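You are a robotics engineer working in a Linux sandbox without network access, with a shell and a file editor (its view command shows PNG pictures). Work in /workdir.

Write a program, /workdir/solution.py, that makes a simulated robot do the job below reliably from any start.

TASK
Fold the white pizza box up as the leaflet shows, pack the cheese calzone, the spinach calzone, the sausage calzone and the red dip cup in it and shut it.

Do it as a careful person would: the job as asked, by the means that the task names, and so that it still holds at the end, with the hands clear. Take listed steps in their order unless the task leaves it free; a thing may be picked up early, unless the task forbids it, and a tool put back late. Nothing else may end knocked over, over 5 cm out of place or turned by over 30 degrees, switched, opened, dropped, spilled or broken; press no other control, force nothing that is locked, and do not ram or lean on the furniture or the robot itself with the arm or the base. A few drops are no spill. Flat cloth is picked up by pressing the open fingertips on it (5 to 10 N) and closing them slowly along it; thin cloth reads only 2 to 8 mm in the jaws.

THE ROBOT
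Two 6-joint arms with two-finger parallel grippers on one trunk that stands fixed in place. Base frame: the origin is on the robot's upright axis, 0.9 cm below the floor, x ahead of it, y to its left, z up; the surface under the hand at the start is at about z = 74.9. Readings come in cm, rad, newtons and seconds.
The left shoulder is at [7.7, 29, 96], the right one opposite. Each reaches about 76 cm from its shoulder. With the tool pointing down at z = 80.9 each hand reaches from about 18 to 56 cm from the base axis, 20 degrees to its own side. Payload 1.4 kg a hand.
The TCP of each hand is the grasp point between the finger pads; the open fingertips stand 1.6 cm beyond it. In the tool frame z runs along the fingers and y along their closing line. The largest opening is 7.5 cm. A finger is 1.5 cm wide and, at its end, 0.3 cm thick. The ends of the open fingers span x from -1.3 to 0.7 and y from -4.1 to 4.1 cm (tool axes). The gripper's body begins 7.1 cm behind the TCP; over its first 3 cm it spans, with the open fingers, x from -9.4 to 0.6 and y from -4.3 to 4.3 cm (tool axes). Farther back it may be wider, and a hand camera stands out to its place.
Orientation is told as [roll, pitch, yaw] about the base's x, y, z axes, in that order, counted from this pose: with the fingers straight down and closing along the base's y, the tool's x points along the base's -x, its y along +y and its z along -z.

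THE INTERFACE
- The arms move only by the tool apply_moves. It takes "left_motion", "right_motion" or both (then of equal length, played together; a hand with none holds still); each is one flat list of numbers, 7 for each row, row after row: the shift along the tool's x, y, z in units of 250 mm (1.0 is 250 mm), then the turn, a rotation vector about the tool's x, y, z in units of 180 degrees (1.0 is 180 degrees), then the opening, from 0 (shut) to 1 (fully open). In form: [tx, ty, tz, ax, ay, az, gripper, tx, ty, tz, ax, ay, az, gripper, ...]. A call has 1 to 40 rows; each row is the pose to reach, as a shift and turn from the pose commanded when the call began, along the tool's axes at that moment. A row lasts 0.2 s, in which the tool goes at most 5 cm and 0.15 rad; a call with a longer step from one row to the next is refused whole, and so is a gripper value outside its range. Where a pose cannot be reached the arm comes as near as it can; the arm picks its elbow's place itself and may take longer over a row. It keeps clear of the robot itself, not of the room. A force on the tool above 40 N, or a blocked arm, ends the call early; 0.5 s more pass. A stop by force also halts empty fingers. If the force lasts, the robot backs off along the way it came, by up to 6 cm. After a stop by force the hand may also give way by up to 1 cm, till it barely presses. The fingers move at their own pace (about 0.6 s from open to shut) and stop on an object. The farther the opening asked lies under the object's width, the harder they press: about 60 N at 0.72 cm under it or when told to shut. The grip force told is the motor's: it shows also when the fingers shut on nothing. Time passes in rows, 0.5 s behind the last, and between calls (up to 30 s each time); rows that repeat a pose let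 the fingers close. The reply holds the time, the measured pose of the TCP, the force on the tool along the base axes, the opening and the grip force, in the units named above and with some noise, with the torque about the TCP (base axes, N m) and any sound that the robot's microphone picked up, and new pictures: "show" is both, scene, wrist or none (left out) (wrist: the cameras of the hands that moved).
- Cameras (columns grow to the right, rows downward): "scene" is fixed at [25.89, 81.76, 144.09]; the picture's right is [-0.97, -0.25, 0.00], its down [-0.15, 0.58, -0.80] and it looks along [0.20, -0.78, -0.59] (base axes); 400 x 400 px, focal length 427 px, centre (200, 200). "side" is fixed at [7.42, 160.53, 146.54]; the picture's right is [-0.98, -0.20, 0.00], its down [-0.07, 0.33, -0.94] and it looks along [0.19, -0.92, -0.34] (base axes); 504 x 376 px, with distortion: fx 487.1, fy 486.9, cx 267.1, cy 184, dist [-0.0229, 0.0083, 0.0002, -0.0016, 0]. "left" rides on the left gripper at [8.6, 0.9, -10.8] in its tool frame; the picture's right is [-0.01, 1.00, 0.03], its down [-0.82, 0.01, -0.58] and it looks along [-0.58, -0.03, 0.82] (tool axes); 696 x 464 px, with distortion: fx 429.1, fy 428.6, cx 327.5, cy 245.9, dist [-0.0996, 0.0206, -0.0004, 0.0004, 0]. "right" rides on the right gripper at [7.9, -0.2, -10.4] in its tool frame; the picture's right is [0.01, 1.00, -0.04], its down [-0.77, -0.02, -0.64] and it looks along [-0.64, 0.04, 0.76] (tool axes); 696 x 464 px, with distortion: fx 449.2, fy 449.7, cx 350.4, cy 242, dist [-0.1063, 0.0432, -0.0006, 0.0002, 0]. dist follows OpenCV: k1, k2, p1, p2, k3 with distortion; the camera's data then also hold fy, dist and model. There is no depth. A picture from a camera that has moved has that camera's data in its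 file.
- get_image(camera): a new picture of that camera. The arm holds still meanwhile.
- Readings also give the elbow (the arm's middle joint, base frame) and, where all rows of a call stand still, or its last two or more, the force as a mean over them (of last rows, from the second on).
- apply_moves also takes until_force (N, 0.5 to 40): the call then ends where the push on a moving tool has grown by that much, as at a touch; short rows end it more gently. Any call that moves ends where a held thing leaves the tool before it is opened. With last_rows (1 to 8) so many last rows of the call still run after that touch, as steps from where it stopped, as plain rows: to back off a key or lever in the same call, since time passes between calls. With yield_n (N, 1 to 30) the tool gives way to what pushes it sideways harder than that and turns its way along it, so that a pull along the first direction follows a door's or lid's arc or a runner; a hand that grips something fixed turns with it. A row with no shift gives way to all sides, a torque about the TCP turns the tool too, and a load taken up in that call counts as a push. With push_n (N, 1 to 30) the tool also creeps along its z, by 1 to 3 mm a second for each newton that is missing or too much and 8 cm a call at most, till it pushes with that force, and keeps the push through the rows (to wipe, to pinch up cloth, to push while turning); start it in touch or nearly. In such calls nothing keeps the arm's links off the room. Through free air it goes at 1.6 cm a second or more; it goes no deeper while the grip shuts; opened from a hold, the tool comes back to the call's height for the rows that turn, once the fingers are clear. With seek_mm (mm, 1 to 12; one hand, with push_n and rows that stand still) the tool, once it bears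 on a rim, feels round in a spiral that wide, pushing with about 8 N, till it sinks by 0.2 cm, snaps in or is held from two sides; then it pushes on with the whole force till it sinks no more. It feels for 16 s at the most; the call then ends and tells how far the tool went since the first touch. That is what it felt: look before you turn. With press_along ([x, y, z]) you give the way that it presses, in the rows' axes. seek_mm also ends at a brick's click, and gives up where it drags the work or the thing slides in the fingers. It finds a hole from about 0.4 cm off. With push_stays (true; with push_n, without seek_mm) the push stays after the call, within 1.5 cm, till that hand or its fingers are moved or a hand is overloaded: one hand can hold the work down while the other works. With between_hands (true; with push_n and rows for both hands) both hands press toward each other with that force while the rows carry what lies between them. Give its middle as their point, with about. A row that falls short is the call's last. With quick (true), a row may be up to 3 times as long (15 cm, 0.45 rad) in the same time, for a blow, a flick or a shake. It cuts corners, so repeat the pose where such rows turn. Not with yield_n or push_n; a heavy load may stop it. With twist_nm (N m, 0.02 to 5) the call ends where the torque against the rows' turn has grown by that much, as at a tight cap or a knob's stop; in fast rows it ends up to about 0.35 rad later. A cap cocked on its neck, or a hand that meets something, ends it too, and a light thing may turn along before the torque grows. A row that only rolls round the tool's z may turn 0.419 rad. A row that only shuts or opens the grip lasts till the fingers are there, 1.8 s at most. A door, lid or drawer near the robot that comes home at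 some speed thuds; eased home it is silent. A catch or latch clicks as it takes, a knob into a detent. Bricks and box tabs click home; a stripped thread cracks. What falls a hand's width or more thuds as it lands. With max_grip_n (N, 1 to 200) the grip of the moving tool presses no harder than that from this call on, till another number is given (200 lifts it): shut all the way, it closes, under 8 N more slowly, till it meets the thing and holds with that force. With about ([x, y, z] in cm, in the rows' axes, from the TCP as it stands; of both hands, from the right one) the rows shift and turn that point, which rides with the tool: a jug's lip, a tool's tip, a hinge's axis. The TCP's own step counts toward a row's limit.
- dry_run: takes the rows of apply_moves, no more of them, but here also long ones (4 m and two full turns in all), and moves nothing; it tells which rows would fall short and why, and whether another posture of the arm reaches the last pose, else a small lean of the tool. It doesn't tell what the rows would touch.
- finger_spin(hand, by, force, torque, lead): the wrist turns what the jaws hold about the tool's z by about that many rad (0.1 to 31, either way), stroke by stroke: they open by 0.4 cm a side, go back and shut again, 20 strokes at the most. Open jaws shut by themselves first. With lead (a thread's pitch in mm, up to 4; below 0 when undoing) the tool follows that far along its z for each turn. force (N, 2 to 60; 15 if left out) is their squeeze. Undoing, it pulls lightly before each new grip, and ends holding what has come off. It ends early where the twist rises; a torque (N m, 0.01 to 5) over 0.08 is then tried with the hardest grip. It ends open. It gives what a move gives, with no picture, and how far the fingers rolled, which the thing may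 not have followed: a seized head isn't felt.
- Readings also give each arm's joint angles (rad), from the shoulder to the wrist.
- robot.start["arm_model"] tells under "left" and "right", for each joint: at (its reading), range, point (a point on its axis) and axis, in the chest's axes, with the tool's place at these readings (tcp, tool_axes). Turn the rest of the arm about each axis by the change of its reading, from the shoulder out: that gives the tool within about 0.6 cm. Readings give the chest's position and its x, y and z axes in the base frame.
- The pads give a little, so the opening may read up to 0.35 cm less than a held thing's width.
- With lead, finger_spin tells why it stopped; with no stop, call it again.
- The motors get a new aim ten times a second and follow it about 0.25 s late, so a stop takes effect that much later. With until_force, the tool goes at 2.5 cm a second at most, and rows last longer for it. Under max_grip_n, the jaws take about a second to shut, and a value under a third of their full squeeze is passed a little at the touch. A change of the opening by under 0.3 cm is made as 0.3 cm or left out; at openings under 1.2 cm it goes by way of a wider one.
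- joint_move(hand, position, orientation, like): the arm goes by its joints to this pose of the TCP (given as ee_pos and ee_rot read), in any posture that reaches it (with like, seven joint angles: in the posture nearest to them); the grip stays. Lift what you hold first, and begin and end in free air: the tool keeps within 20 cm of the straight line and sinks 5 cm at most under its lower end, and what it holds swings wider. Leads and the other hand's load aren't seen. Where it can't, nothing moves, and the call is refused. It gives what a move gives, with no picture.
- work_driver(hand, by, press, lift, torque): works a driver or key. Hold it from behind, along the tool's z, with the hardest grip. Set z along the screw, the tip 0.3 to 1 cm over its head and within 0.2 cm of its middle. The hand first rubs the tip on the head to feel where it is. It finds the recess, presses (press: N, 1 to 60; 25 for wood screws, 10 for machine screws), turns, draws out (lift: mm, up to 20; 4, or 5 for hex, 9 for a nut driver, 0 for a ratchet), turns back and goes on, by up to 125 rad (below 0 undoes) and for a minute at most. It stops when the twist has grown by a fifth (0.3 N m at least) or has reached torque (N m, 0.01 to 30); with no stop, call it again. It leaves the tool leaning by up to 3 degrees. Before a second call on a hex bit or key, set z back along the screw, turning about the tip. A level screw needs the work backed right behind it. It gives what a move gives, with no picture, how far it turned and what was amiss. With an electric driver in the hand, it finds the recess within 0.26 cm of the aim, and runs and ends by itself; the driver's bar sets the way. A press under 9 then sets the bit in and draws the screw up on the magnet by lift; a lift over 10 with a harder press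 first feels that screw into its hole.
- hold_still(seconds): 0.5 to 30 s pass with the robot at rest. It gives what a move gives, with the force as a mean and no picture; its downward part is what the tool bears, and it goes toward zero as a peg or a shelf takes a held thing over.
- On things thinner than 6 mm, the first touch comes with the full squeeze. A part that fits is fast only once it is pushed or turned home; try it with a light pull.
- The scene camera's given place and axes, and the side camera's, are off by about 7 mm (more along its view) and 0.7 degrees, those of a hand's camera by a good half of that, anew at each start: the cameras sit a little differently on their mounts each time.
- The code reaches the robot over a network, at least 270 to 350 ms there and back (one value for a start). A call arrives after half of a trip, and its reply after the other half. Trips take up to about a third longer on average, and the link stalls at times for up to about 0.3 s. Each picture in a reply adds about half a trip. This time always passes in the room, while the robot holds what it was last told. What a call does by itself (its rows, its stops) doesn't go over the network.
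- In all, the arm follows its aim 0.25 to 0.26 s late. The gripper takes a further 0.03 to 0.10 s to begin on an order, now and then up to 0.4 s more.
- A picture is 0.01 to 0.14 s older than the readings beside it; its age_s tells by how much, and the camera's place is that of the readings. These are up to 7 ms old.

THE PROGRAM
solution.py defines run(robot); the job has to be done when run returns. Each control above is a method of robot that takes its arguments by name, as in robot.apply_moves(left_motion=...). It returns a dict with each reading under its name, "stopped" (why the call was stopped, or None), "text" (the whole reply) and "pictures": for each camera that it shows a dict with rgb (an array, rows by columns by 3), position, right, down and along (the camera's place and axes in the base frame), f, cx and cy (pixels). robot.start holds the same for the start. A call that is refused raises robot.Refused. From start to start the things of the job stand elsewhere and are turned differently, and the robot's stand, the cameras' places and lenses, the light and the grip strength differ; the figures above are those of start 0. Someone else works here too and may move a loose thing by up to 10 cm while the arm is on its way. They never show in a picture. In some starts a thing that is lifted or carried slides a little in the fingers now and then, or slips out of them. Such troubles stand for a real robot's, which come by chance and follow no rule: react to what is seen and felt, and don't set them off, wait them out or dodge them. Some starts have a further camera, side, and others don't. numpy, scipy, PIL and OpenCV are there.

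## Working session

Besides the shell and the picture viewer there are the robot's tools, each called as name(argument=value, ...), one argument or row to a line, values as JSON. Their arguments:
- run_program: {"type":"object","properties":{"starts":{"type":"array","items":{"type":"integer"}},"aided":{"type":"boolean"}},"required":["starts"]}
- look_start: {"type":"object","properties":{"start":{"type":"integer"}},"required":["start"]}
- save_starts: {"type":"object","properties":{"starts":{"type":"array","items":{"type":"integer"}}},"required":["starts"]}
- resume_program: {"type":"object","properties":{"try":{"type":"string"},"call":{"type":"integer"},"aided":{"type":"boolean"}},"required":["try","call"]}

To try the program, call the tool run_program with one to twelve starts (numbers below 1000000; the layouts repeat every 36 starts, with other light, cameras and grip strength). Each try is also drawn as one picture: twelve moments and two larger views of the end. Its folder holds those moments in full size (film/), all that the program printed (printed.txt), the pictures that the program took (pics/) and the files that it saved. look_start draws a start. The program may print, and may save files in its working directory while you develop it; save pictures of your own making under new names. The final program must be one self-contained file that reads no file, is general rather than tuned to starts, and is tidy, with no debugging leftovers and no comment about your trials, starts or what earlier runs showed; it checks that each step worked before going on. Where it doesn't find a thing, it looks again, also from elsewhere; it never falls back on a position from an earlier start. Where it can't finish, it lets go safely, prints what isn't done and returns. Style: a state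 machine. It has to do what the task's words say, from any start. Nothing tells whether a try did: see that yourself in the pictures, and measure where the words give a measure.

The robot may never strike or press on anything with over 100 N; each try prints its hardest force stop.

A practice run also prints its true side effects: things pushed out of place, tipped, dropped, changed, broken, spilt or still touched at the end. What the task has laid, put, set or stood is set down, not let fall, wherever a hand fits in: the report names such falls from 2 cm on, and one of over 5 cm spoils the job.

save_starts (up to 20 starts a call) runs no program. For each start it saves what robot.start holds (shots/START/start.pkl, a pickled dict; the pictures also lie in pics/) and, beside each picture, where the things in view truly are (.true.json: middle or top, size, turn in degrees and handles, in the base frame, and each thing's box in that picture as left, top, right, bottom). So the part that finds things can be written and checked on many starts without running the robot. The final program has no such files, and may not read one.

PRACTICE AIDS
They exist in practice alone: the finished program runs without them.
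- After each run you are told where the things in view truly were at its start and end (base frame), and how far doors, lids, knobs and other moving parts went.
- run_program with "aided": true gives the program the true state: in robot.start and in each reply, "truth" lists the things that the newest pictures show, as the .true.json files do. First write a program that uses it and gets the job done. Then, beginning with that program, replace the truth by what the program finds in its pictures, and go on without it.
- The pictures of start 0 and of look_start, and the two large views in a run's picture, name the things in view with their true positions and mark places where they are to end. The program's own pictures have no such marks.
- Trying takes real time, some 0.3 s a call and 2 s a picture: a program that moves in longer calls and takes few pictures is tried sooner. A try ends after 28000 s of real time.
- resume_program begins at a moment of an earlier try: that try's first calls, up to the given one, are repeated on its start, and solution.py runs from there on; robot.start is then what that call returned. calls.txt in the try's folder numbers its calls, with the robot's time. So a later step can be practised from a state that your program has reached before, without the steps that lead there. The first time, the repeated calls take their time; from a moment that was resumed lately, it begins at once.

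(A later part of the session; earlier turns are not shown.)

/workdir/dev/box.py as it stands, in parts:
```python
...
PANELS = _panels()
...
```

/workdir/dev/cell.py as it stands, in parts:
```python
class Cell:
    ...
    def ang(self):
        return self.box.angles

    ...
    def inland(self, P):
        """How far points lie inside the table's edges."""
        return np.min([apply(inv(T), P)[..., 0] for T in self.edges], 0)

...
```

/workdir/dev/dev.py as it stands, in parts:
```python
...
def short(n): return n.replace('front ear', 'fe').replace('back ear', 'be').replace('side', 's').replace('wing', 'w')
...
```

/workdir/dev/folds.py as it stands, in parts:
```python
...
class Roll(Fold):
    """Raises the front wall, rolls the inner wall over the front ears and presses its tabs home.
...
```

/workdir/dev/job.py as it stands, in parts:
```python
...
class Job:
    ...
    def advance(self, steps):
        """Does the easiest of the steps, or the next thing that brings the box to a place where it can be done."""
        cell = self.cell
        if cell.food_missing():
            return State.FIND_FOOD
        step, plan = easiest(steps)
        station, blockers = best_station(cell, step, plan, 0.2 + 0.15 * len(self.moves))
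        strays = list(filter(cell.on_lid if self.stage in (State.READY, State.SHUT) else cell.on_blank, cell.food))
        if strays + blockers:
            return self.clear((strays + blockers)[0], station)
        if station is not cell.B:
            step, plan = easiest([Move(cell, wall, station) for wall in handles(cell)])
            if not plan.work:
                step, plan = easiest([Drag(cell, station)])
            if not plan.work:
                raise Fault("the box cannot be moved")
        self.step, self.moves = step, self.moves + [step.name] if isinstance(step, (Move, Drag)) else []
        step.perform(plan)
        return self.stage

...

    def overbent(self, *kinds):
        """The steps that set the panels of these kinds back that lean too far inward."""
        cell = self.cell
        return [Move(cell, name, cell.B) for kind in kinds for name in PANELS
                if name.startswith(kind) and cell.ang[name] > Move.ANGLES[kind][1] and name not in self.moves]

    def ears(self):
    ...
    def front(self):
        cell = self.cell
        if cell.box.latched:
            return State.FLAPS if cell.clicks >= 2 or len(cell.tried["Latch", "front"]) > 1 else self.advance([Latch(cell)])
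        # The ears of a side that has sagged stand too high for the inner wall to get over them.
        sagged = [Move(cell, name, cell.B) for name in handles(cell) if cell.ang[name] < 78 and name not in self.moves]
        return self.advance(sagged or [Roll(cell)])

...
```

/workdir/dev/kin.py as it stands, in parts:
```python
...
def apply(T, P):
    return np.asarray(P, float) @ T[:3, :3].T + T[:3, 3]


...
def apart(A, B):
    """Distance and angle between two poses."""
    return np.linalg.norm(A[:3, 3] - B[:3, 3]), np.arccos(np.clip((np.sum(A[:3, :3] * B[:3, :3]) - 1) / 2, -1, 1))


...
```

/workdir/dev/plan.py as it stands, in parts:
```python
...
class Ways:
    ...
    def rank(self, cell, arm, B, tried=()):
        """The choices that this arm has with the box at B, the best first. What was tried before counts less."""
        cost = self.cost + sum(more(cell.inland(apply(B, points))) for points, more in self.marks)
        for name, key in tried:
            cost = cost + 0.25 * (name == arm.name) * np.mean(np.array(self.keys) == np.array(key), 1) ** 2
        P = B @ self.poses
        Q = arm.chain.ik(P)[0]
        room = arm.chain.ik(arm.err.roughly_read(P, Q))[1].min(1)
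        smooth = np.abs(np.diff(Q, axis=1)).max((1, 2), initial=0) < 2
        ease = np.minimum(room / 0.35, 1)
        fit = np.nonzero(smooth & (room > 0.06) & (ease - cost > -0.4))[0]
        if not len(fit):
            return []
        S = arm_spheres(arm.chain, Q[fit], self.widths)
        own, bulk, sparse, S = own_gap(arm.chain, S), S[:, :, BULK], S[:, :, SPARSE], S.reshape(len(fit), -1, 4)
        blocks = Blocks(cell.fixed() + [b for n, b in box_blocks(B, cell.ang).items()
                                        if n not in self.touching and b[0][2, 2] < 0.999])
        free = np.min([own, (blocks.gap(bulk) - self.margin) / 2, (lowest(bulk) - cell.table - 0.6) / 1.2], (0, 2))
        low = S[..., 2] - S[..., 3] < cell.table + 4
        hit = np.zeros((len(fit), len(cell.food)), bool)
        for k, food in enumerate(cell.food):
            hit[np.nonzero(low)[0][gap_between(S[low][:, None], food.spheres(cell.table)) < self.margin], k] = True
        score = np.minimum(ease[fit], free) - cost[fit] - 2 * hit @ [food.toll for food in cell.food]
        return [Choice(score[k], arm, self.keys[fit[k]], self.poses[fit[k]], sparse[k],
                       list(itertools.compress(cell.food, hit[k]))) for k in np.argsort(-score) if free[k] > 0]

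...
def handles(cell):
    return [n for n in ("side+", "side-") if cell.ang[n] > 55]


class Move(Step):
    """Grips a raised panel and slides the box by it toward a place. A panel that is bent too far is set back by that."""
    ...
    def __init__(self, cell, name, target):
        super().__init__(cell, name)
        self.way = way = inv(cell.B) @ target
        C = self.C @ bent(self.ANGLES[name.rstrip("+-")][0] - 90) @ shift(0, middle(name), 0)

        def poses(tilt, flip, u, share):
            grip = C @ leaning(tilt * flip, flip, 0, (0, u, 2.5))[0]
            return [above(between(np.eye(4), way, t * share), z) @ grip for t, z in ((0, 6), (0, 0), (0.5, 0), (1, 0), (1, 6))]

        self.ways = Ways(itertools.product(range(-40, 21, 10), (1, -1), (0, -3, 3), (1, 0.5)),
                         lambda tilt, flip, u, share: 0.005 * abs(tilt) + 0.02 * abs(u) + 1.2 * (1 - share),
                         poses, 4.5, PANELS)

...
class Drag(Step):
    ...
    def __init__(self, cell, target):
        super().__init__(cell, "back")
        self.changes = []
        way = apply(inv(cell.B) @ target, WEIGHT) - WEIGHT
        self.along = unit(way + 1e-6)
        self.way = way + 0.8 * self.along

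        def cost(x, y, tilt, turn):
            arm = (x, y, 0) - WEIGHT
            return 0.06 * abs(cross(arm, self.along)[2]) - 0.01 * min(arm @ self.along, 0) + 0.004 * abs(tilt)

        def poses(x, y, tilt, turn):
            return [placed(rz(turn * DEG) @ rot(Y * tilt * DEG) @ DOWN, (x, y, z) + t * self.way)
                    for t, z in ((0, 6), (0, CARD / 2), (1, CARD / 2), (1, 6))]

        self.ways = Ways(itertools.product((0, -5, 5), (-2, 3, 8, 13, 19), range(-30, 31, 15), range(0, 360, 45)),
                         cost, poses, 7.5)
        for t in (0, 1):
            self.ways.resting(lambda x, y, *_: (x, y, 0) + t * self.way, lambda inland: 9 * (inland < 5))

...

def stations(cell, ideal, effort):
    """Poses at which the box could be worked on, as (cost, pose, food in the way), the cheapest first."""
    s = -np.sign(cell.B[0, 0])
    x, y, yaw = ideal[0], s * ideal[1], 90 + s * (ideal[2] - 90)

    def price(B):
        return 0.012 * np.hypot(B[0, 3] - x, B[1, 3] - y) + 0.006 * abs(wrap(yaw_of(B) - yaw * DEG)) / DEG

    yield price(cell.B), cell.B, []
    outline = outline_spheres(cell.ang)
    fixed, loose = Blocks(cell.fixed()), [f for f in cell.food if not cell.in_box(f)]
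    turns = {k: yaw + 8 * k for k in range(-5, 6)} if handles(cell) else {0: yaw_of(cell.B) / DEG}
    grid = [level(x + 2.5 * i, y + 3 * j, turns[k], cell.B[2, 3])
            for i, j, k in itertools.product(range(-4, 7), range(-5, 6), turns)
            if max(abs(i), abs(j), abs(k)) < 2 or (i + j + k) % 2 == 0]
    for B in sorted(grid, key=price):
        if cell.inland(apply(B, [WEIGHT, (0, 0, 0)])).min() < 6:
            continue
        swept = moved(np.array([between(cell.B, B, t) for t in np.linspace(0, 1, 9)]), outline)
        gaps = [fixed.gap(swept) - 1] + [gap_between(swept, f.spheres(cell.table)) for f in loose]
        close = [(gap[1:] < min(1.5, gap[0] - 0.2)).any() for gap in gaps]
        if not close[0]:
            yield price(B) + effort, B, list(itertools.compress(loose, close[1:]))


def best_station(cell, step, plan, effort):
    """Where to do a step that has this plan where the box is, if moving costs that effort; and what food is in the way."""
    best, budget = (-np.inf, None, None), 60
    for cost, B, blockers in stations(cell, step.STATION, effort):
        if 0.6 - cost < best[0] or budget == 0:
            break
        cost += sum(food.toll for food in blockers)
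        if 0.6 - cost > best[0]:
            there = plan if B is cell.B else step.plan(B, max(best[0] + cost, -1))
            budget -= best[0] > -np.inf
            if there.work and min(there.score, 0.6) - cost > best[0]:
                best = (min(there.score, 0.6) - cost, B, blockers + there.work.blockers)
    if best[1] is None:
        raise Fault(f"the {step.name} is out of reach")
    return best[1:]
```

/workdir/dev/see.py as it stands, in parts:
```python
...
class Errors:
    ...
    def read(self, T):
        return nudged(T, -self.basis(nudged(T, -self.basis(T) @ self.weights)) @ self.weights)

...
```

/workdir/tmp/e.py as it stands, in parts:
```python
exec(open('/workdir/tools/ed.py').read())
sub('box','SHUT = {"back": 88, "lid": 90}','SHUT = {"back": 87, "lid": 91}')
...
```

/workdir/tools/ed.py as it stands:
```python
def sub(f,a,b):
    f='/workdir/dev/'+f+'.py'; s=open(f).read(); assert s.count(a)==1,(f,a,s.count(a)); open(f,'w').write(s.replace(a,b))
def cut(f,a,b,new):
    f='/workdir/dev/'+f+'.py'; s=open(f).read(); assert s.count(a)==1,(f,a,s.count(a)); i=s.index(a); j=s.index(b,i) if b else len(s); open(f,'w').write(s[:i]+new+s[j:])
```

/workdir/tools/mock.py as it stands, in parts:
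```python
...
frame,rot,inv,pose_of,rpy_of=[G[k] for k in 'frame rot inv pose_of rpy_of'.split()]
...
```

```bash
cd /workdir && python3 - <<'E'
exec(open('/workdir/tools/ed.py').read())
sub('plan','''        cost = self.cost + sum(more(cell.inland(apply(B, points))) for points, more in self.marks)
''','''        # A box that has yet to be moved there may stop a little short.
        cost = self.cost + sum(more(cell.inland(apply(B, points)) - 1.2 * (B is not cell.B)) for points, more in self.marks)
''')
sub('plan','''        self.way = way = inv(cell.B) @ target
''','''        self.target = target
        self.way = way = inv(cell.B) @ target
''')
sub('plan','''        self.changes = []
        way = apply''','''        self.target, self.changes = target, []
        way = apply''')
sub('plan','def stations(cell, ideal, effort):','def stations(cell, ideal, moves):')
sub('plan','''            yield price(B) + effort, B,''','''            repeats = max(sum(apart(B, move.target)[0] < 1 for move in moves) - 1, 0)
            yield price(B) + 0.2 + 0.15 * len(moves) + 0.4 * repeats, B,''')
sub('plan','''def best_station(cell, step, plan, effort):
    """Where to do a step that has this plan where the box is, if moving costs that effort; and what food is in the way."""''','''def best_station(cell, step, plan, moves):
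    """Where to do a step that has this plan where these moves have left the box; and what food is in the way."""''')
sub('plan','stations(cell, step.STATION, effort)','stations(cell, step.STATION, moves)')
sub('job','0.2 + 0.15 * len(self.moves))','self.moves)')
sub('job','self.moves + [step.name] if','self.moves + [step] if')
sub('job','''    def overbent(self, *kinds):
        """The steps that set the panels of these kinds back that lean too far inward."""
        cell = self.cell
        return [Move(cell, name, cell.B) for kind in kinds for name in PANELS
                if name.startswith(kind) and cell.ang[name] > Move.ANGLES[kind][1] and name not in self.moves]
''','''    def set_right(self, names):
        """The steps that set these panels to their proper angles, unless that has just been done."""
        return [Move(self.cell, name, self.cell.B) for name in names if all(move.name != name for move in self.moves)]

    def overbent(self, *kinds):
        return self.set_right(name for kind in kinds for name in PANELS
                              if name.startswith(kind) and self.cell.ang[name] > Move.ANGLES[kind][1])
''')
sub('job','''        sagged = [Move(cell, name, cell.B) for name in handles(cell) if cell.ang[name] < 78 and name not in self.moves]
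        return self.advance(sagged or [Roll(cell)])''','''        return self.advance(self.set_right(name for name in handles(cell) if cell.ang[name] < 78) or [Roll(cell)])''')
E
grep -n "moves" dev/job.py tools/mock.py; ./ln 092_start395 '' 200| tail -28;  ./ln 092_start387 '' 200 | tail -22
```

```text
dev/job.py:94:        self.step, self.moves, self.trouble = None, [], "it did not work in several tries"
dev/job.py:154:        station, blockers = best_station(cell, step, plan, self.moves)
dev/job.py:164:        self.step, self.moves = step, self.moves + [step] if isinstance(step, (Move, Drag)) else []
dev/job.py:195:        return [Move(self.cell, name, self.cell.B) for name in names if all(move.name != name for move in self.moves)]
tools/mock.py:45:    def apply_moves(s,show='none',**kw):
tools/mock.py:65:            L=G['R'].lines; print(i,L[-1],'moves',sum(' Move ' in l or ' Drag ' in l for l in L),'carries',sum(' Carry ' in l for l in L),*dict.fromkeys(l.split('] ',1)[1][:400] for l in L if 'FAULT' in l or 'ERROR' in l),flush=True)
[463] 444 Carry calzone [46. -6.] l(0,0,-30,0,0,2) v0.64 to [ 5.1 -3.1]90 w4.9 d[ 0.1 -0.   0.1] seen [ 5.  -3.3] 0.2 true [ 4.9 -3.3  1.1] 0
[469]   hover cup MISS shown 1.00 None
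[470] 463 Carry cup [ 53. -47.] r(340,0,-15,0,0,21) v0.63 to [ 0. 25.]-90 seen [-8.5 65.5] 0.3 true [-8.8 65.4  1.1] 0
[475]   hover cup MISS shown 1.00 None
[476] 470 Carry cup [ 52. -47.] r(40,0,-20,0,0,15) v0.53 to [ 0. 25.]90 seen [-8.5 65.6] 0.4 true [-8.8 65.4  1.1] 0
[495] 476 Carry cup [ 52. -47.] r(280,0,-25,0,0,21) v0.42 to [ 0. 25.]-90 w5.49 d[ 0.1 -0.3  0.1] seen [-0.3 24.6] 0.5 true [-0.  25.   1.4] 0
[512] 495 Carry cup [47. -6.] l(0,0,-30,0,0,8) v0.88 to [-5.2 -5.6]-120 w5.46 d[-0.   0.  -0.1] seen [-5.6 -5.9] 0.2 true [-5.5 -6.1  1.4] 0
[517]   hover calzone  shown 0.74 off 1.14 score 0.72
[522] 512 Rake spi [71. 43.] l(180,17,1.5,51,180,270) v1.69 true [71. 42.] 133.0 [53. 44.] 133.0
[525]   hover calzone  shown 0.99 off 0.30 score 0.94
[537] 522 Carry calzone [52. 44.] l(180,0,-5,0,0,0) v0.83 to [-5.1  3.3]-90 w4.9 d[-0.1  0.   0.3] seen [-5.   3.9] 0.4 true [-4.8  3.4  1.1] 0
[540]   MISREAD flap=75(84)
[547] 540 Move flap r(0,-1,0,1)  v1.00 ^75 flap=72(73) | 48.0 18.7 177 e0.7,-0.3,-1
[547] READY [48.  18.7 74.4] 177 ([48.7, 18.4, 74.6], 176.0) inland 11.3 ca[43. 22.] ca[45. 13.] ca[53. 14.] cu[54. 24.]
[551]   MISREAD flap=72(81)
[551] READY [48.2 18.7 74.4] 176 ([48.7, 18.4, 74.6], 176.0) inland 11.5 ca[44. 22.] ca[45. 13.] ca[53. 15.] cu[54. 24.] flap=72(81)
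[560]   MISREAD flap=72(82)
[560] 551 Move s+ l(0,-1,0,1)  v1.00 ^89 s+=89(89) be+=89(89) | 41.8 7.5 178 e0.3,-0.3,-0
[577] 560 LiftLid lid r(1,29,1,-20,0) l(-20,1) v0.65 ^7 back=6(3) lid=-4(0) flap=72(74) w+=89(90) w-=100(100) be+=89(86) be-=92(93) | 41.8 7.6 178 e0.3,-0.4,-0
[619]   MISREAD flap=90(75)
[619] 577 ShutLid lid r(10,-1,0,11.5) l(-10,1) v0.89 ^91 back=88(86) lid=89(90) flap=90(75) w+=89(89) w-=99(100) be+=89(96) be-=92(97) | 41.9 7.7 179 e0.3,-0.4,-1
[650]   MISREAD flap=90(75) be+=89(99) be-=90(99)
[650] 619 ShutLid lid r(0,-1,-4,10) l(-10,1) v0.81 ^91 back=87(87) lid=89(90) flap=90(75) w+=89(89) w-=99(100) be+=89(99) be-=90(99) | 41.9 7.8 179 e0.3,-0.4,-1
[679]   MISREAD flap=89(73) be+=89(100) be-=90(100)
[679] 650 ShutLid lid r(30,-1,4,13) l(-30,1) v0.70 ^90 back=88(87) lid=90(91) flap=89(73) w+=89(89) w-=99(100) be+=89(100) be-=90(100) | 42.7 8.4 180 e0.3,-0.4,-1
[683]   MISREAD flap=89(72) be+=89(102) be-=90(100)
[684] CHECK [42.7  8.3 74.4] 180 ([43.0, 8.0, 74.6], 179.0) inland 6.4 ca[37. 10.] ca[38.  1.] ca[47.  4.] cu[48. 12.] rim=72(86) inner=107(94) back=88(88) lid=90(90) flap=89(72) be+=89(102) be-=90(10
[684] END CHECK faults 0 cpu 249
[526]   hover calzone  shown 0.77 off 0.32 score 0.83
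[538] 522 Carry calzone [41.  9.] r(0,0,-20,0,0,2) v0.77 to [ 5.1 -3.1]90 w4.72 d[-0.   0.   0.2] seen [ 5.1 -3.7] 0.6 true [ 5.  -3.7  1.2] 0
[540] 538 Rake che [74. 39.] l(180,17,0.3,58,180,270) v1.45 true [74. 38.] -131.0 [74. 38.] -131.0
[544]   hover calzone  shown 1.00 off 0.35 score 0.75
[549] 540 Rake che [74. 38.] l(180,17,0.3,58,180,270) v1.46 true [74. 38.] -131.0 [56. 37.] -132.0
[552]   hover calzone  shown 1.00 off 0.11 score 0.90
[564] 549 Carry calzone [56. 37.] l(180,0,-15,0,0,3) v0.64 to [ 0. 21.]90 w4.9 d[-0.  -0.   0.2] seen [-0.2 20.6] 0.6 true [-0.1 21.4  1.2] 0
[568]   hover calzone  shown 0.81 off 0.36 score 0.85
[580] 564 Carry calzone [41.  5.] r(0,0,-10,0,0,0) v0.75 to [-3.1 -5. ]0 w4.8 d[-0.1  0.  -0.2] seen [-4. -5.] 0.4 true [-3.7 -4.9  1.2] 0
[584] READY [ 38.8 -15.8  74.6] 354 ([38.9, -16.0, 74.7], -6.0) inland 8.8 ca[ 42. -11.] ca[ 44. -20.] ca[ 34. -21.] cu[34. -9.]
[599] 584 LiftLid lid l(-1,29,1,-20,0) r(20,-1) v0.65 ^7 back=6(0) lid=-4(0) flap=71(74) w+=99(97) w-=90(83) be+=89(90) be-=85(89) | 39.2 -15.7 354 e-0.3,-0.3,-0
[608] 599 Move s+ r(-30,-1,0,1)  v0.85 ^89 s+=89(89) be+=89(88) | 40.5 -4.7 2 e-0.1,0.0,-0
[624] 608 LiftLid lid l(-1,29,1,-20,10) r(-20,-1) v0.50 ^6 back=8(6) lid=-3(0) flap=71(74) w+=99(100) w-=90(90) be+=89(88) be-=85(88) | 40.4 -4.4 2 e0.0,-0.3,0
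[663]   MISREAD flap=89(73)
[663] 624 ShutLid lid l(0,1,0,11.5) r(10,-1) v0.91 ^92 back=88(87) lid=91(92) flap=89(73) w+=98(97) w-=90(90) be+=89(89) be-=90(96) | 40.6 -4.3 2 e-0.1,-0.2,-1
[691]   MISREAD flap=90(76) be-=89(99)
[691] 663 ShutLid lid l(-10,1,0,10) r(-10,-1) v0.81 ^91 back=87(86) lid=89(90) flap=90(76) w+=98(97) w-=90(90) be+=89(87) be-=89(99) | 40.5 -4.2 1 e-0.0,-0.2,-0
[718]   MISREAD flap=90(76) be-=89(99)
[718] 691 ShutLid lid l(-10,1,-4,13) r(30,-1) v0.74 ^93 back=87(87) lid=89(90) flap=90(76) w+=98(97) w-=90(90) be+=89(86) be-=89(99) | 40.5 -4.3 1 e-0.0,-0.1,-0
[722]   MISREAD flap=90(75) be-=89(101)
[723] CHECK [40.5 -4.3 74.7] 2 ([40.5, -4.4, 74.7], 1.0) inland 10.6 ca[44.  1.] ca[46. -8.] ca[ 37. -10.] cu[34.  2.] back=87(87) lid=89(89) flap=90(75) be-=89(101)
[723] END CHECK faults 1 cpu 228
```

View /workdir/runs/092_start395/film.png

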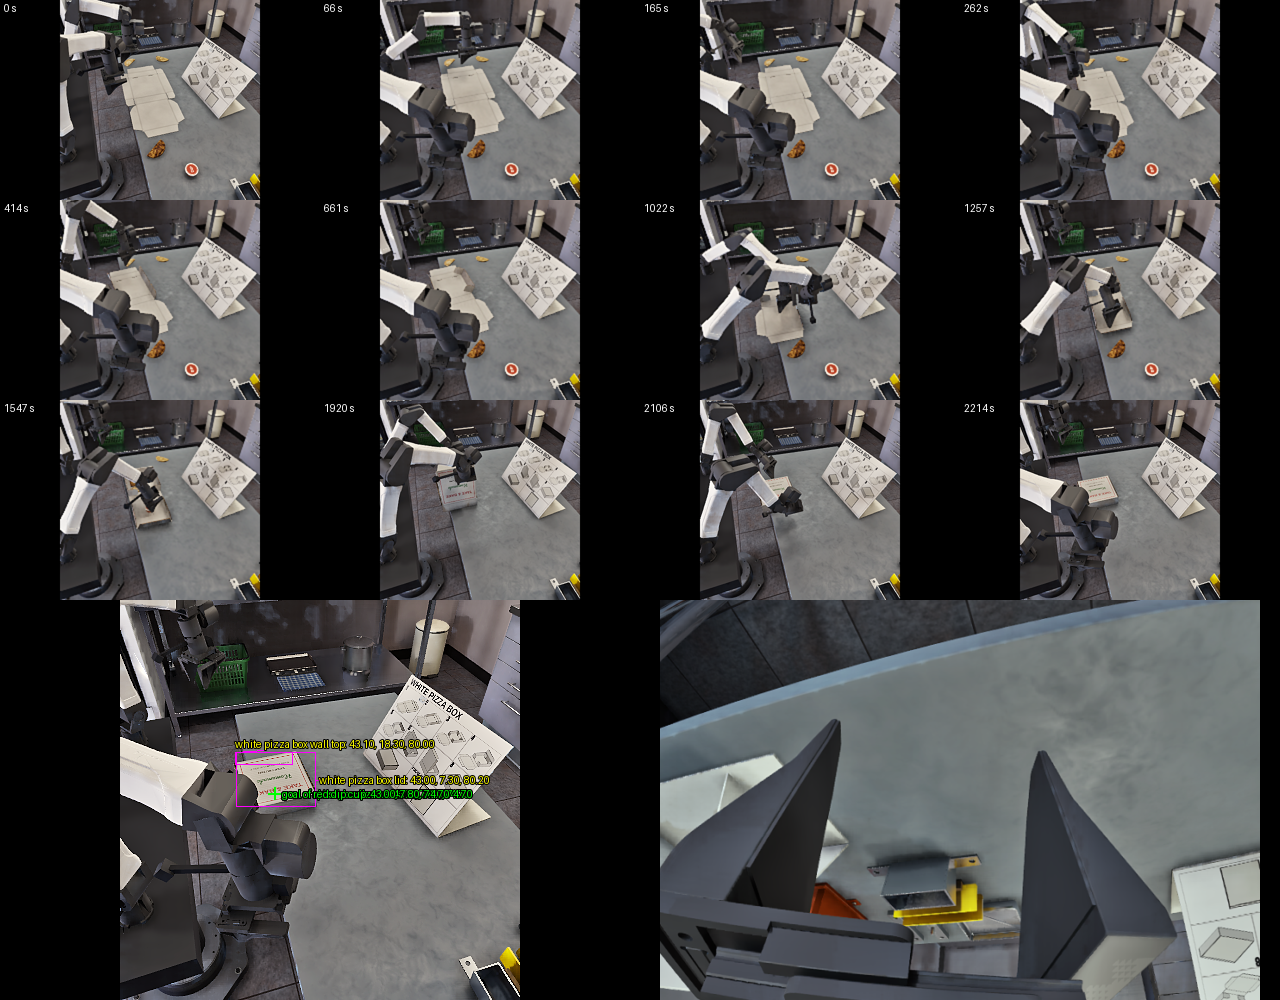

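```bash
cd /workdir && cat dev/lid.py
```

```text
def lid_slope(cell):
    """The direction in which the lid's far edge lies from the back crease."""
    return cell.ang["back"] + 0.79 * cell.ang["lid"]


def lid_shut(cell):
    """A lid that has been pressed home more than once is given the benefit of the measure's error."""
    return cell.ang["back"] + cell.ang["lid"] > 180 - 1.5 * np.clip(len(cell.tried["ShutLid", "lid"]), 1, 3)


class LidStep(Step):
    """Work on the lid, while the other hand holds the base down between the food."""

    STATION = (40, 7, 178)

    def __init__(self, cell):
        super().__init__(cell, "lid")
        self.C = crease("back")
        food = moved(inv(cell.B), np.vstack([f.spheres(cell.table) for f in cell.food]))
        spots = np.array([[(x, y, CARD / 2, 0)] for x in np.arange(-6, 6.1, 0.5) for y in np.arange(-3, 1.1, 0.5)])
        self.spot = apply(inv(crease("front")), spots[gap_between(spots, food).argmax(), 0, :3])
        self.helps = Ways(itertools.product(range(-30, 31, 10), (1, -1)), lambda fore, flip: 0.005 * abs(fore),
                          self.helping, 0, family("back"), 0.2)

    def helping(self, fore, flip):
        return [crease("front") @ leaning(fore, flip, -18, self.spot + z * Z)[0] for z in (0, 7)]

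    def hold(self, choice):
        self.approach(choice.arm, choice.poses[-1], 0)
        T = self.cell.B @ choice.poses[-2]
        choice.arm.line(above(T, 3.5))
        choice.arm.settle(0.3)
        press(choice.arm, T, 14)


class LiftLid(LidStep):
    """Lifts the lid and the back wall by a wing, so that they stay high enough for a finger to get under them."""

    def __init__(self, cell):
        super().__init__(cell)
        self.ways = Ways(itertools.product((1, -1), (29, 26), (1, -1), (-20, 0), (0, 10, 20, 35)),
                         lambda wing, y, flip, first, last: 0.02 * (29 - y) + 0.004 * (first + 20) + 0.01 * (35 - last),
                         lambda *key: [above(self.pose(key, 0), 5)] + [self.pose(key, t) for t in (0, 0.5, 1)], 3.5, PANELS)

    def pose(self, key, share):
        name = "wing+" if key[0] > 0 else "wing-"
        place = apply(unfold({"back": share * (50 + key[4] / 2), name: 92})[name], (12.1 * key[0], key[1], 0))
        lean = np.interp(share, (0, 1), key[3:])
        return aim(place, (0, np.tan(lean * DEG), -1), (0, key[2], 0), np.array([0, 0, 0.8]))

    def work(self, arm, key, plan):
        cell = self.cell
        self.approach(arm, plan.work.poses[0], 3.5)
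        arm.line(cell.B @ self.pose(key, 0), step=1)
        arm.settle(0.3)
        arm.jaws(0, 6, max_grip_n=8)
        if arm.width < 0.08:
            raise Fault("the wing is not between the fingers")
        for a, b in ((0, 1), (1, 0.5)):
            arm.line([cell.B @ self.pose(key, t) for t in np.linspace(a, b, 10)[1:]], step=2.5, loose=True)
        arm.jaws(3.5, max_grip_n=200)
        arm.rise(0, -6 * arm.pose()[:3, 2])
        cell.ang["back"] = 16


class ShutLid(LidStep):
    """Swings the lid over with shut fingers, tucks its flap in with the other hand and presses it home.

    The hand's path is told by the lid's slope, the sum of the two creases' angles.
    """

    def __init__(self, cell):
        self.raised, self.bend = cell.ang["back"] > 30, min(cell.ang["lid"], 50)
        self.start = start = max(self.bend + 30, 60) if self.raised else lid_slope(cell) / 0.93
        self.lead = 7 if self.raised else 3
        super().__init__(cell)

        def poses(*key):
            return ([above(self.pose(key, start, self.lead), z) for z in (7, 0)]
                    + [self.pose(key, a) for a in (60, 100, 140, 183) if a > start])

        self.ways = Ways(itertools.product(range(-30, 31, 10), (1, -1), (-4, 0, 4), (13, 11.5, 10)),
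                         lambda fore, flip, u, reach: 0.004 * abs(fore) + 0.02 * abs(u) + 0.03 * (13 - reach),
                         poses, 0, PANELS)

    def helping(self, fore, flip):
        return ([self.tucking((fore, flip), *place) for place in ((2, 6), (-4, 7.5), (-0.5, 4))]
                + super().helping(fore, flip) * int(not self.raised))

    def tucking(self, key, depth, height):
        return crease("front") @ leaning(*key, -40, (-depth, 0, height))[0]

    def pose(self, key, angle, out=0.0):
        lean = np.interp(angle, (100, 180), (40, 15))
        if self.raised:
            # A lid that has been bent before would come down ahead of the back wall, so it is first pushed at its crease.
            back, reach = min(angle - self.bend, 94), np.interp(angle, (self.bend + 94, 150, 163), (1.5, 5, key[3]))
        else:
            # The fingers rub down the upright lid as they push it, which keeps the box from tipping.
            back, reach = min(0.8 * angle, 90), np.interp(angle, (70, 100, 150), (15.8, key[3] + 3, key[3]))
        P = bent(back) @ shift(5.3, 0, 0) @ bent(angle - back)
        p = apply(P, (reach, 0, -0.3))
        if angle < 95 - lean:
            edge, along = apply(P, (20.3, 0, -0.3)), bent(95 - lean)[:3, 0]
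            p = edge - along * min(20.3 - reach, edge[2] / along[2] - np.clip(edge[2] - 1.5, 0, 1))
        return self.C @ leaning(key[0], key[1], -lean, p + (out, key[2], 0))[0]

    def follow(self, arm, key, start, end, step=2.5, force=0.0):
        angles = np.linspace(start, end, int(abs(end - start) / 5) + 2)[1:]
        arm.accept()
        arm.line([self.cell.B @ self.pose(key, a) for a in angles], step, push=-force * Z)

    def hold(self, choice):
        if not self.raised:
            super().hold(choice)

    def work(self, arm, key, plan):
        cell, helper, grip = self.cell, arm.other, plan.help.key
        self.approach(arm, plan.work.poses[0], 0)
        self.get_under(arm, key)
        if not self.raised:
            self.follow(arm, key, self.start, 105)
            helper.rise(0, -9 * helper.pose()[:3, 2])
            cell.ang.update(back=80, lid=25)
        helper.go(cell.B @ plan.help.poses[1], 0)
        helper.line([cell.B @ self.tucking(grip, depth, 4) for depth in (-3.5, -0.5)], step=1)
        self.follow(arm, key, self.start if self.raised else 105, 150, 1.5)
        if arm.force @ (self.H @ bent(150))[:3, 2] < -8.5 and not self.raised:
            return self.give_way(arm, key, 22)
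        self.feel_wall(helper, grip)
        cell.ang.update(back=90, lid=74)
        if not any(self.tuck(arm, key, grip, more) for more in (0, 0.5, -0.5)):
            return self.give_way(arm, key, 44)
        for angle in (177, 180, 183):
            self.follow(arm, key, angle - 3, angle, 0.4, 4)
        # The creases set while the lid is held down.
        arm.bear(-18 * Z, rows=30)
        self.follow(arm, key, 180, 163)
        arm.rise(8)
        cell.box.loosen(1, 2)

    def review(self, arm):
        self.cell.inspect(overview(self.cell, (0, 1, 5), 42, 0.7 * X), self.changes)

    def give_way(self, arm, key, rest):
        """Lets the lid spring open again, as a wing or the flap has landed on a wall."""
        end = max(self.start, 50)
        self.follow(arm, key, 135, end)
        arm.line([self.cell.B @ above(self.pose(key, end, self.lead), z) for z in (0, 7)])
        self.cell.ang.update(back=48, lid=rest)

    def get_under(self, arm, key):
        """Brings the fingertips under the lid, along the table if that is low."""
        cell, out = self.cell, self.H[:3, 0]
        T = cell.B @ self.pose(key, self.start, self.lead)
        tip = apply(T, corner(T[:3, :3]))
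        on_table = tip[2] < cell.table + 0.6 and cell.inland(tip) > 1
        arm.line(above(T, 2 * on_table))
        arm.settle(0.3)
        if on_table:
            touch_down(arm, above(T, cell.table - tip[2]), TIP)
            arm.nudge(0.3 * Z)
        arm.line(shift(*-self.lead * out) @ arm.target(), 0.5)

    def feel_wall(self, helper, grip):
        """Finds out, by nudging the front wall, how far the box has slid under the push on its lid."""
        cell = self.cell
        helper.line(cell.B @ self.tucking(grip, 0.2, 4), step=0.3)
        slid = apply(inv(cell.B) @ helper.pose(), TIP) - apply(self.tucking(grip, -0.2, 4), TIP)
        cell.shift_box(cell.B @ shift(0, slid[1], 0))

    def felt_slope(self, arm):
        """The lid's slope as the fingers that rest on it tell it."""
        T = arm.pose()
        _, y, z = apply(inv(self.cell.B) @ T, corner(T[:3, :3]))
        return 180 - np.arctan2(z - 5.6, 10.66 - y) / DEG

    def tuck(self, arm, key, grip, more):
        """The other hand pushes the flap in over the front wall and goes down with it; tells whether it went in."""
        helper, B, before, stalls = arm.other, self.cell.B, 0, 0
        helper.line([B @ self.tucking(grip, *place) for place in ((-3, 4.5), (-4, 7.5))])
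        helper.settle(0.3)
        self.follow(arm, key, 150, 163, 1.2)
        arm.settle(0.3, 2)
        for _ in range(10):
            slope = self.felt_slope(arm)
            if slope > 171.5:
                break
            stalls = np.clip(stalls + (1 if slope < before + 1 else -1), 0, 4)
            depth, height = (np.interp(slope, (160, 170), ends) for ends in ((1.9, 1.1), (8.2, 5.8)))
            helper.line(B @ self.tucking(grip, depth + more + 0.2 * stalls, height), step=0.5, push=4 * B[:3, 1])
            self.follow(arm, key, slope, slope + 3, 0.4, 4 + 2.5 * stalls)
            before = slope
        tucked = self.felt_slope(arm) > 170
        if not tucked:
            self.follow(arm, key, 163, 152, 1)
        helper.line([B @ self.tucking(grip, depth, 6.6) for depth in (0, -4)])
        return tucked
```

```bash
cd /workdir && python3 tools/lg.py 092_start395 578 652 back lid flap rim wing- red | cut -c1-150
```

```text
578 r go<park 13.2,52.1,21.5 F -4,1,2 w7.45 g0 box 0.0,0.0 -0  6 -4 72 80 100 -5.6,-6.0,1.4/-133/0 
579 l go<approach -1.4,-1.9,7.0 F 5,-2,0 w0.0 g34 box 0.0,0.0 -0  6 -4 72 80 100 -5.6,-6.0,1.4/-133/0 
580 l line<hold -1.4,-1.8,3.5 F -1,0,2 w0.0 g35 box 0.0,0.0 -0  6 -4 72 80 100 -5.6,-6.0,1.4/-133/0 
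581 l line<press -1.5,-1.8,0.2 F 0,-2,5 w0.0 g35 box 0.0,0.0 -0  6 -4 72 80 100 -5.6,-6.0,1.4/-133/0 
582 l bear<press -1.3,-1.9,-0.2 F -1,-1,18 w0.0 g35 box 0.0,0.0 -0  6 -4 72 80 100 -5.6,-6.0,1.4/-133/0 
583 r go<approach -0.1,38.8,7.3 F 4,-1,1 w0.0 g36 box 0.0,0.0 -0  6 -4 72 80 100 -5.6,-6.0,1.4/-133/0 
584 r line<get_under -0.4,38.9,2.6 F 0,1,3 w0.0 g36 box 0.0,0.0 -0  6 -4 72 80 100 -5.6,-6.0,1.4/-133/0 
585 r settle<get_under -0.2,38.7,2.2 F 4,-1,2 w0.0 g36 box 0.0,0.0 -0  6 -4 72 80 100 -5.6,-6.0,1.4/-133/0 
586 r line<touch_down -0.4,38.7,0.1 F 2,2,6 w0.0 g36 box 0.0,0.0 -0  6 -4 72 80 100 -5.6,-6.0,1.4/-133/0 
587 r bear<touch_down -0.4,38.8,0.1 F 3,1,6 w0.0 g36 box 0.0,0.0 -0  6 -4 72 80 100 -5.6,-6.0,1.4/-133/0 
588 r line<nudge -0.3,38.7,0.6 F -2,1,-3 w0.0 g36 box 0.0,0.0 -0  6 -4 72 80 100 -5.6,-6.0,1.4/-133/0 
589 r line<get_under -0.3,35.9,0.5 F -3,5,-2 w0.0 g36 box -0.0,0.1 -0  6 -4 72 80 100 -5.6,-6.1,1.4/-133/0 
590 r line<follow -0.1,8.4,18.1 F 4,3,-1 w0.0 g36 box -0.1,-0.1 1  6 10 72 80 99 -5.6,-6.0,1.4/-132/0 
591 l line<rise 0.3,-4.4,7.8 F 0,-0,-3 w0.0 g34 box -0.1,-0.1 1  6 10 72 80 99 -5.6,-6.0,1.4/-132/0 
592 l go<work -0.4,-14.7,7.3 F 0,-0,2 w0.0 g34 box -0.1,-0.1 1  90 10 72 80 99 -5.6,-6.0,1.4/-132/0 
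593 l line<work -0.5,-11.0,3.6 F -5,-1,-2 w0.0 g35 box -0.1,-0.1 1  90 10 72 80 99 -5.6,-6.0,1.4/-132/0 
595 r line<follow -0.5,0.9,11.0 F 5,5,0 w0.0 g36 box -0.1,-0.4 -0  90 59 72 80 99 -5.5,-6.2,1.4/-132/0 
596 l line<feel_wall -0.6,-11.0,3.4 F -4,-4,-1 w0.0 g34 box -0.1,-0.4 -0  90 59 72 80 99 -5.5,-6.2,1.4/-132/0 
597 l line<tuck -0.5,-14.7,7.2 F 0,1,-2 w0.0 g34 box -0.1,-0.4 -0  90 59 72 80 99 -5.5,-6.2,1.4/-132/0 
598 l settle<tuck -0.5,-14.7,7.5 F -1,0,-3 w0.0 g34 box -0.1,-0.4 -0  90 59 72 80 99 -5.5,-6.2,1.4/-132/0 
600 r line<follow -0.4,-0.2,8.3 F 5,5,1 w0.0 g36 box -0.1,-0.4 -0  90 75 72 80 99 -5.5,-6.2,1.4/-132/0 
601 r settle<tuck -0.3,-0.1,8.7 F -6,-5,-1 w0.0 g36 box -0.1,-0.4 -0  90 73 72 80 99 -5.5,-6.2,1.4/-132/0 
602 r settle<tuck -0.3,-0.2,8.9 F -6,-2,-0 w0.0 g36 box -0.1,-0.4 -0  90 73 72 80 99 -5.5,-6.2,1.4/-132/0 
603 l line<tuck -0.1,-8.5,7.1 F -5,-4,-2 w0.0 g35 box -0.1,-0.4 -0  90 71 112 80 99 -5.5,-6.2,1.4/-132/0 
604 r line<follow -0.3,0.1,7.5 F 2,4,3 w0.0 g36 box -0.1,-0.4 -0  87 82 111 80 99 -5.5,-6.2,1.4/-132/0 
605 l line<tuck -0.1,-9.1,5.8 F -1,-0,3 w0.0 g35 box -0.1,-0.2 -0  87 84 104 80 99 -5.5,-6.1,1.4/-133/0 
606 r line<follow -0.3,0.2,6.5 F 5,8,5 w0.0 g36 box -0.1,-0.1 -0  87 87 100 80 99 -5.5,-6.3,1.6/-133/4 
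607 l line<tuck -0.4,-14.6,6.8 F 5,3,-0 w0.0 g34 box -0.1,-0.1 -0  87 91 88 80 99 -5.5,-6.9,2.5/-147/53 
608 r line<follow -0.2,0.0,5.8 F 6,8,6 w0.0 g36 box -0.1,-0.1 -0  87 90 90 80 99 -5.6,-7.0,2.5/-149/56 
609 r line<follow -0.3,-0.1,5.7 F 7,7,9 w0.0 g36 box -0.1,-0.1 -0  87 88 92 80 99 -5.6,-7.1,2.5/-150/57 
610 r line<follow -0.3,-0.1,5.7 F 0,3,12 w0.0 g36 box -0.1,-0.1 -0  87 88 92 80 99 -5.6,-7.1,2.5/-150/57 
611 r bear<work -0.1,0.2,5.3 F 1,1,24 w0.0 g36 box -0.1,-0.1 -0  87 88 92 80 99 -5.6,-7.1,2.5/-151/57 
613 r line<follow -0.2,-0.3,8.9 F -6,-6,0 w0.0 g36 box -0.1,-0.1 -0  87 89 90 80 99 -5.4,-7.7,2.5/-162/71 
614 r line<rise -0.0,-0.4,16.3 F 6,5,-2 w0.0 g36 box -0.1,-0.1 -0  87 89 90 80 99 -5.4,-7.7,2.5/-162/71 
615 l line<rise -0.5,-14.4,13.8 F -2,1,-3 w0.0 g34 box -0.1,-0.1 -0  87 89 90 80 99 -5.4,-7.7,2.5/-162/71 
616 r go<park 13.2,52.1,21.7 F -3,0,2 w7.5 g0 box -0.1,-0.1 -0  87 89 90 80 99 -5.4,-7.7,2.5/-162/71 
617 l go<view 14.3,-2.1,29.2 F -3,-1,3 w0.0 g35 box -0.1,-0.1 -0  88 89 90 80 99 -5.4,-7.7,2.5/-162/71 
618 l go<park 15.8,-36.0,20.9 F 3,3,-3 w7.49 g0 box -0.1,-0.1 -0  88 89 90 80 99 -5.4,-7.7,2.5/-162/71 
619 r go<view 18.3,5.7,25.8 F -2,-3,2 w0.0 g34 box -0.1,-0.1 -0  88 89 90 80 99 -5.4,-7.7,2.5/-162/71 
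620 r go<park 13.5,52.2,21.6 F 4,-2,-2 w7.5 g0 box 0.0,0.0 -0  88 89 90 80 99 -5.4,-7.7,2.5/-162/71 
621 r go<approach 4.9,23.0,11.3 F 0,1,3 w0.0 g37 box 0.0,0.0 -0  88 89 90 80 99 -5.4,-7.7,2.5/-162/71 
622 r line<get_under 4.8,23.0,4.4 F -1,0,2 w0.0 g38 box 0.0,0.0 -0  88 89 90 80 99 -5.4,-7.7,2.5/-162/71 
623 r settle<get_under 4.7,22.9,4.3 F 0,-0,3 w0.0 g37 box 0.0,0.0 -0  88 89 90 80 99 -5.4,-7.7,2.5/-162/71 
624 r line<get_under 4.8,16.2,3.8 F 4,1,1 w0.0 g37 box 0.0,0.0 -0  88 89 90 80 99 -5.4,-7.7,2.5/-162/71 
625 l go<work -0.4,-14.6,7.3 F 3,1,0 w0.0 g34 box 0.0,0.0 -0  88 89 90 80 99 -5.4,-7.7,2.5/-162/71 
626 l line<work -0.4,-11.3,3.6 F -5,-1,-3 w0.0 g34 box 0.0,0.0 -0  88 89 90 80 99 -5.4,-7.7,2.5/-162/71 
628 r line<follow 4.8,6.2,7.6 F 5,4,1 w0.0 g37 box 0.0,0.0 -0  88 89 90 80 99 -5.4,-7.7,2.5/-162/71 
629 l line<feel_wall -0.5,-10.7,3.6 F -5,-1,-3 w0.0 g34 box 0.0,0.0 -0  88 89 90 80 99 -5.4,-7.7,2.5/-162/71 
630 l line<tuck -0.4,-14.4,7.3 F -0,1,-4 w0.0 g34 box 0.0,0.0 -0  88 89 90 80 99 -5.4,-7.7,2.5/-162/71 
631 l settle<tuck -0.3,-14.4,7.4 F 0,1,-3 w0.0 g34 box 0.0,0.0 -0  88 89 90 80 99 -5.4,-7.7,2.5/-162/71 
632 l settle<tuck -0.4,-14.5,7.5 F 0,0,-3 w0.0 g34 box 0.0,0.0 -0  88 89 90 80 99 -5.4,-7.7,2.5/-162/71 
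634 r line<follow 4.9,1.3,7.9 F 5,4,0 w0.0 g38 box 0.0,0.0 -0  88 89 90 80 99 -5.4,-7.7,2.5/-162/71 
635 r settle<tuck 4.6,1.0,8.6 F -0,-0,-2 w0.0 g37 box 0.0,0.0 -0  88 89 90 80 99 -5.4,-7.7,2.5/-162/71 
636 l line<tuck -0.1,-7.7,7.7 F -4,-2,-1 w0.0 g33 box 0.0,0.0 -0  88 89 90 80 99 -5.4,-7.7,2.5/-162/71 
637 r line<follow 4.7,1.7,6.4 F 4,3,0 w0.0 g37 box 0.0,0.0 -0  88 89 90 80 99 -5.4,-7.7,2.5/-162/71 
638 l line<tuck -0.6,-14.5,6.9 F 5,1,1 w0.0 g34 box 0.0,0.0 -0  88 89 90 80 99 -5.4,-7.7,2.5/-162/71 
639 r line<follow 4.8,1.8,5.7 F 5,6,5 w0.0 g37 box 0.0,0.0 -0  88 91 89 80 99 -5.5,-7.7,2.4/-163/71 
640 r line<follow 4.8,1.5,5.7 F 4,7,8 w0.0 g37 box 0.0,-0.1 -0  90 88 92 80 99 -5.5,-7.7,2.5/-165/73 
641 r line<follow 4.8,1.5,5.7 F -1,3,12 w0.0 g38 box 0.0,-0.1 -0  90 88 92 80 99 -5.5,-7.7,2.5/-165/73 
642 r bear<work 4.8,1.8,5.4 F -2,1,23 w0.0 g36 box 0.0,-0.1 -0  90 89 91 79 99 -5.5,-7.7,2.4/-164/72 
644 r line<follow 4.9,0.9,8.3 F -5,-4,-0 w0.0 g38 box 0.0,-0.1 -0  90 89 90 77 99 -5.4,-7.6,2.5/-163/71 
645 r line<rise 4.9,0.8,16.1 F 1,-1,-3 w0.0 g38 box 0.0,-0.1 -0  90 89 90 77 99 -5.4,-7.6,2.5/-163/71 
646 l line<rise -0.7,-14.5,14.0 F -0,1,-2 w0.0 g34 box 0.0,-0.1 -0  90 89 90 77 99 -5.4,-7.6,2.5/-163/71 
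647 r go<park 13.5,52.1,21.7 F -3,2,1 w7.47 g0 box 0.0,-0.1 -0  90 89 90 77 99 -5.4,-7.6,2.5/-163/71 
648 l go<view 14.2,-1.8,29.1 F -3,1,2 w0.0 g34 box 0.0,-0.1 -0  87 89 90 77 99 -5.4,-7.6,2.5/-163/71 
649 l go<park 15.7,-35.8,20.9 F 3,3,-3 w7.47 g0 box 0.0,-0.1 -0  87 89 90 77 99 -5.4,-7.6,2.5/-163/71 
650 r go<view 18.2,6.0,25.7 F -3,-2,2 w0.0 g36 box 0.0,-0.1 -0  87 89 90 77 99 -5.4,-7.6,2.5/-163/71 
651 r go<park 13.5,52.2,21.5 F 3,-2,-3 w7.5 g0 box 0.0,0.0 -0  87 89 90 77 99 -5.4,-7.6,2.5/-163/71 
652 r go<approach -3.8,23.1,11.0 F 2,0,3 w0.0 g37 box 0.0,0.0 -0  87 89 90 77 99 -5.4,-7.6,2.5/-163/71 
```

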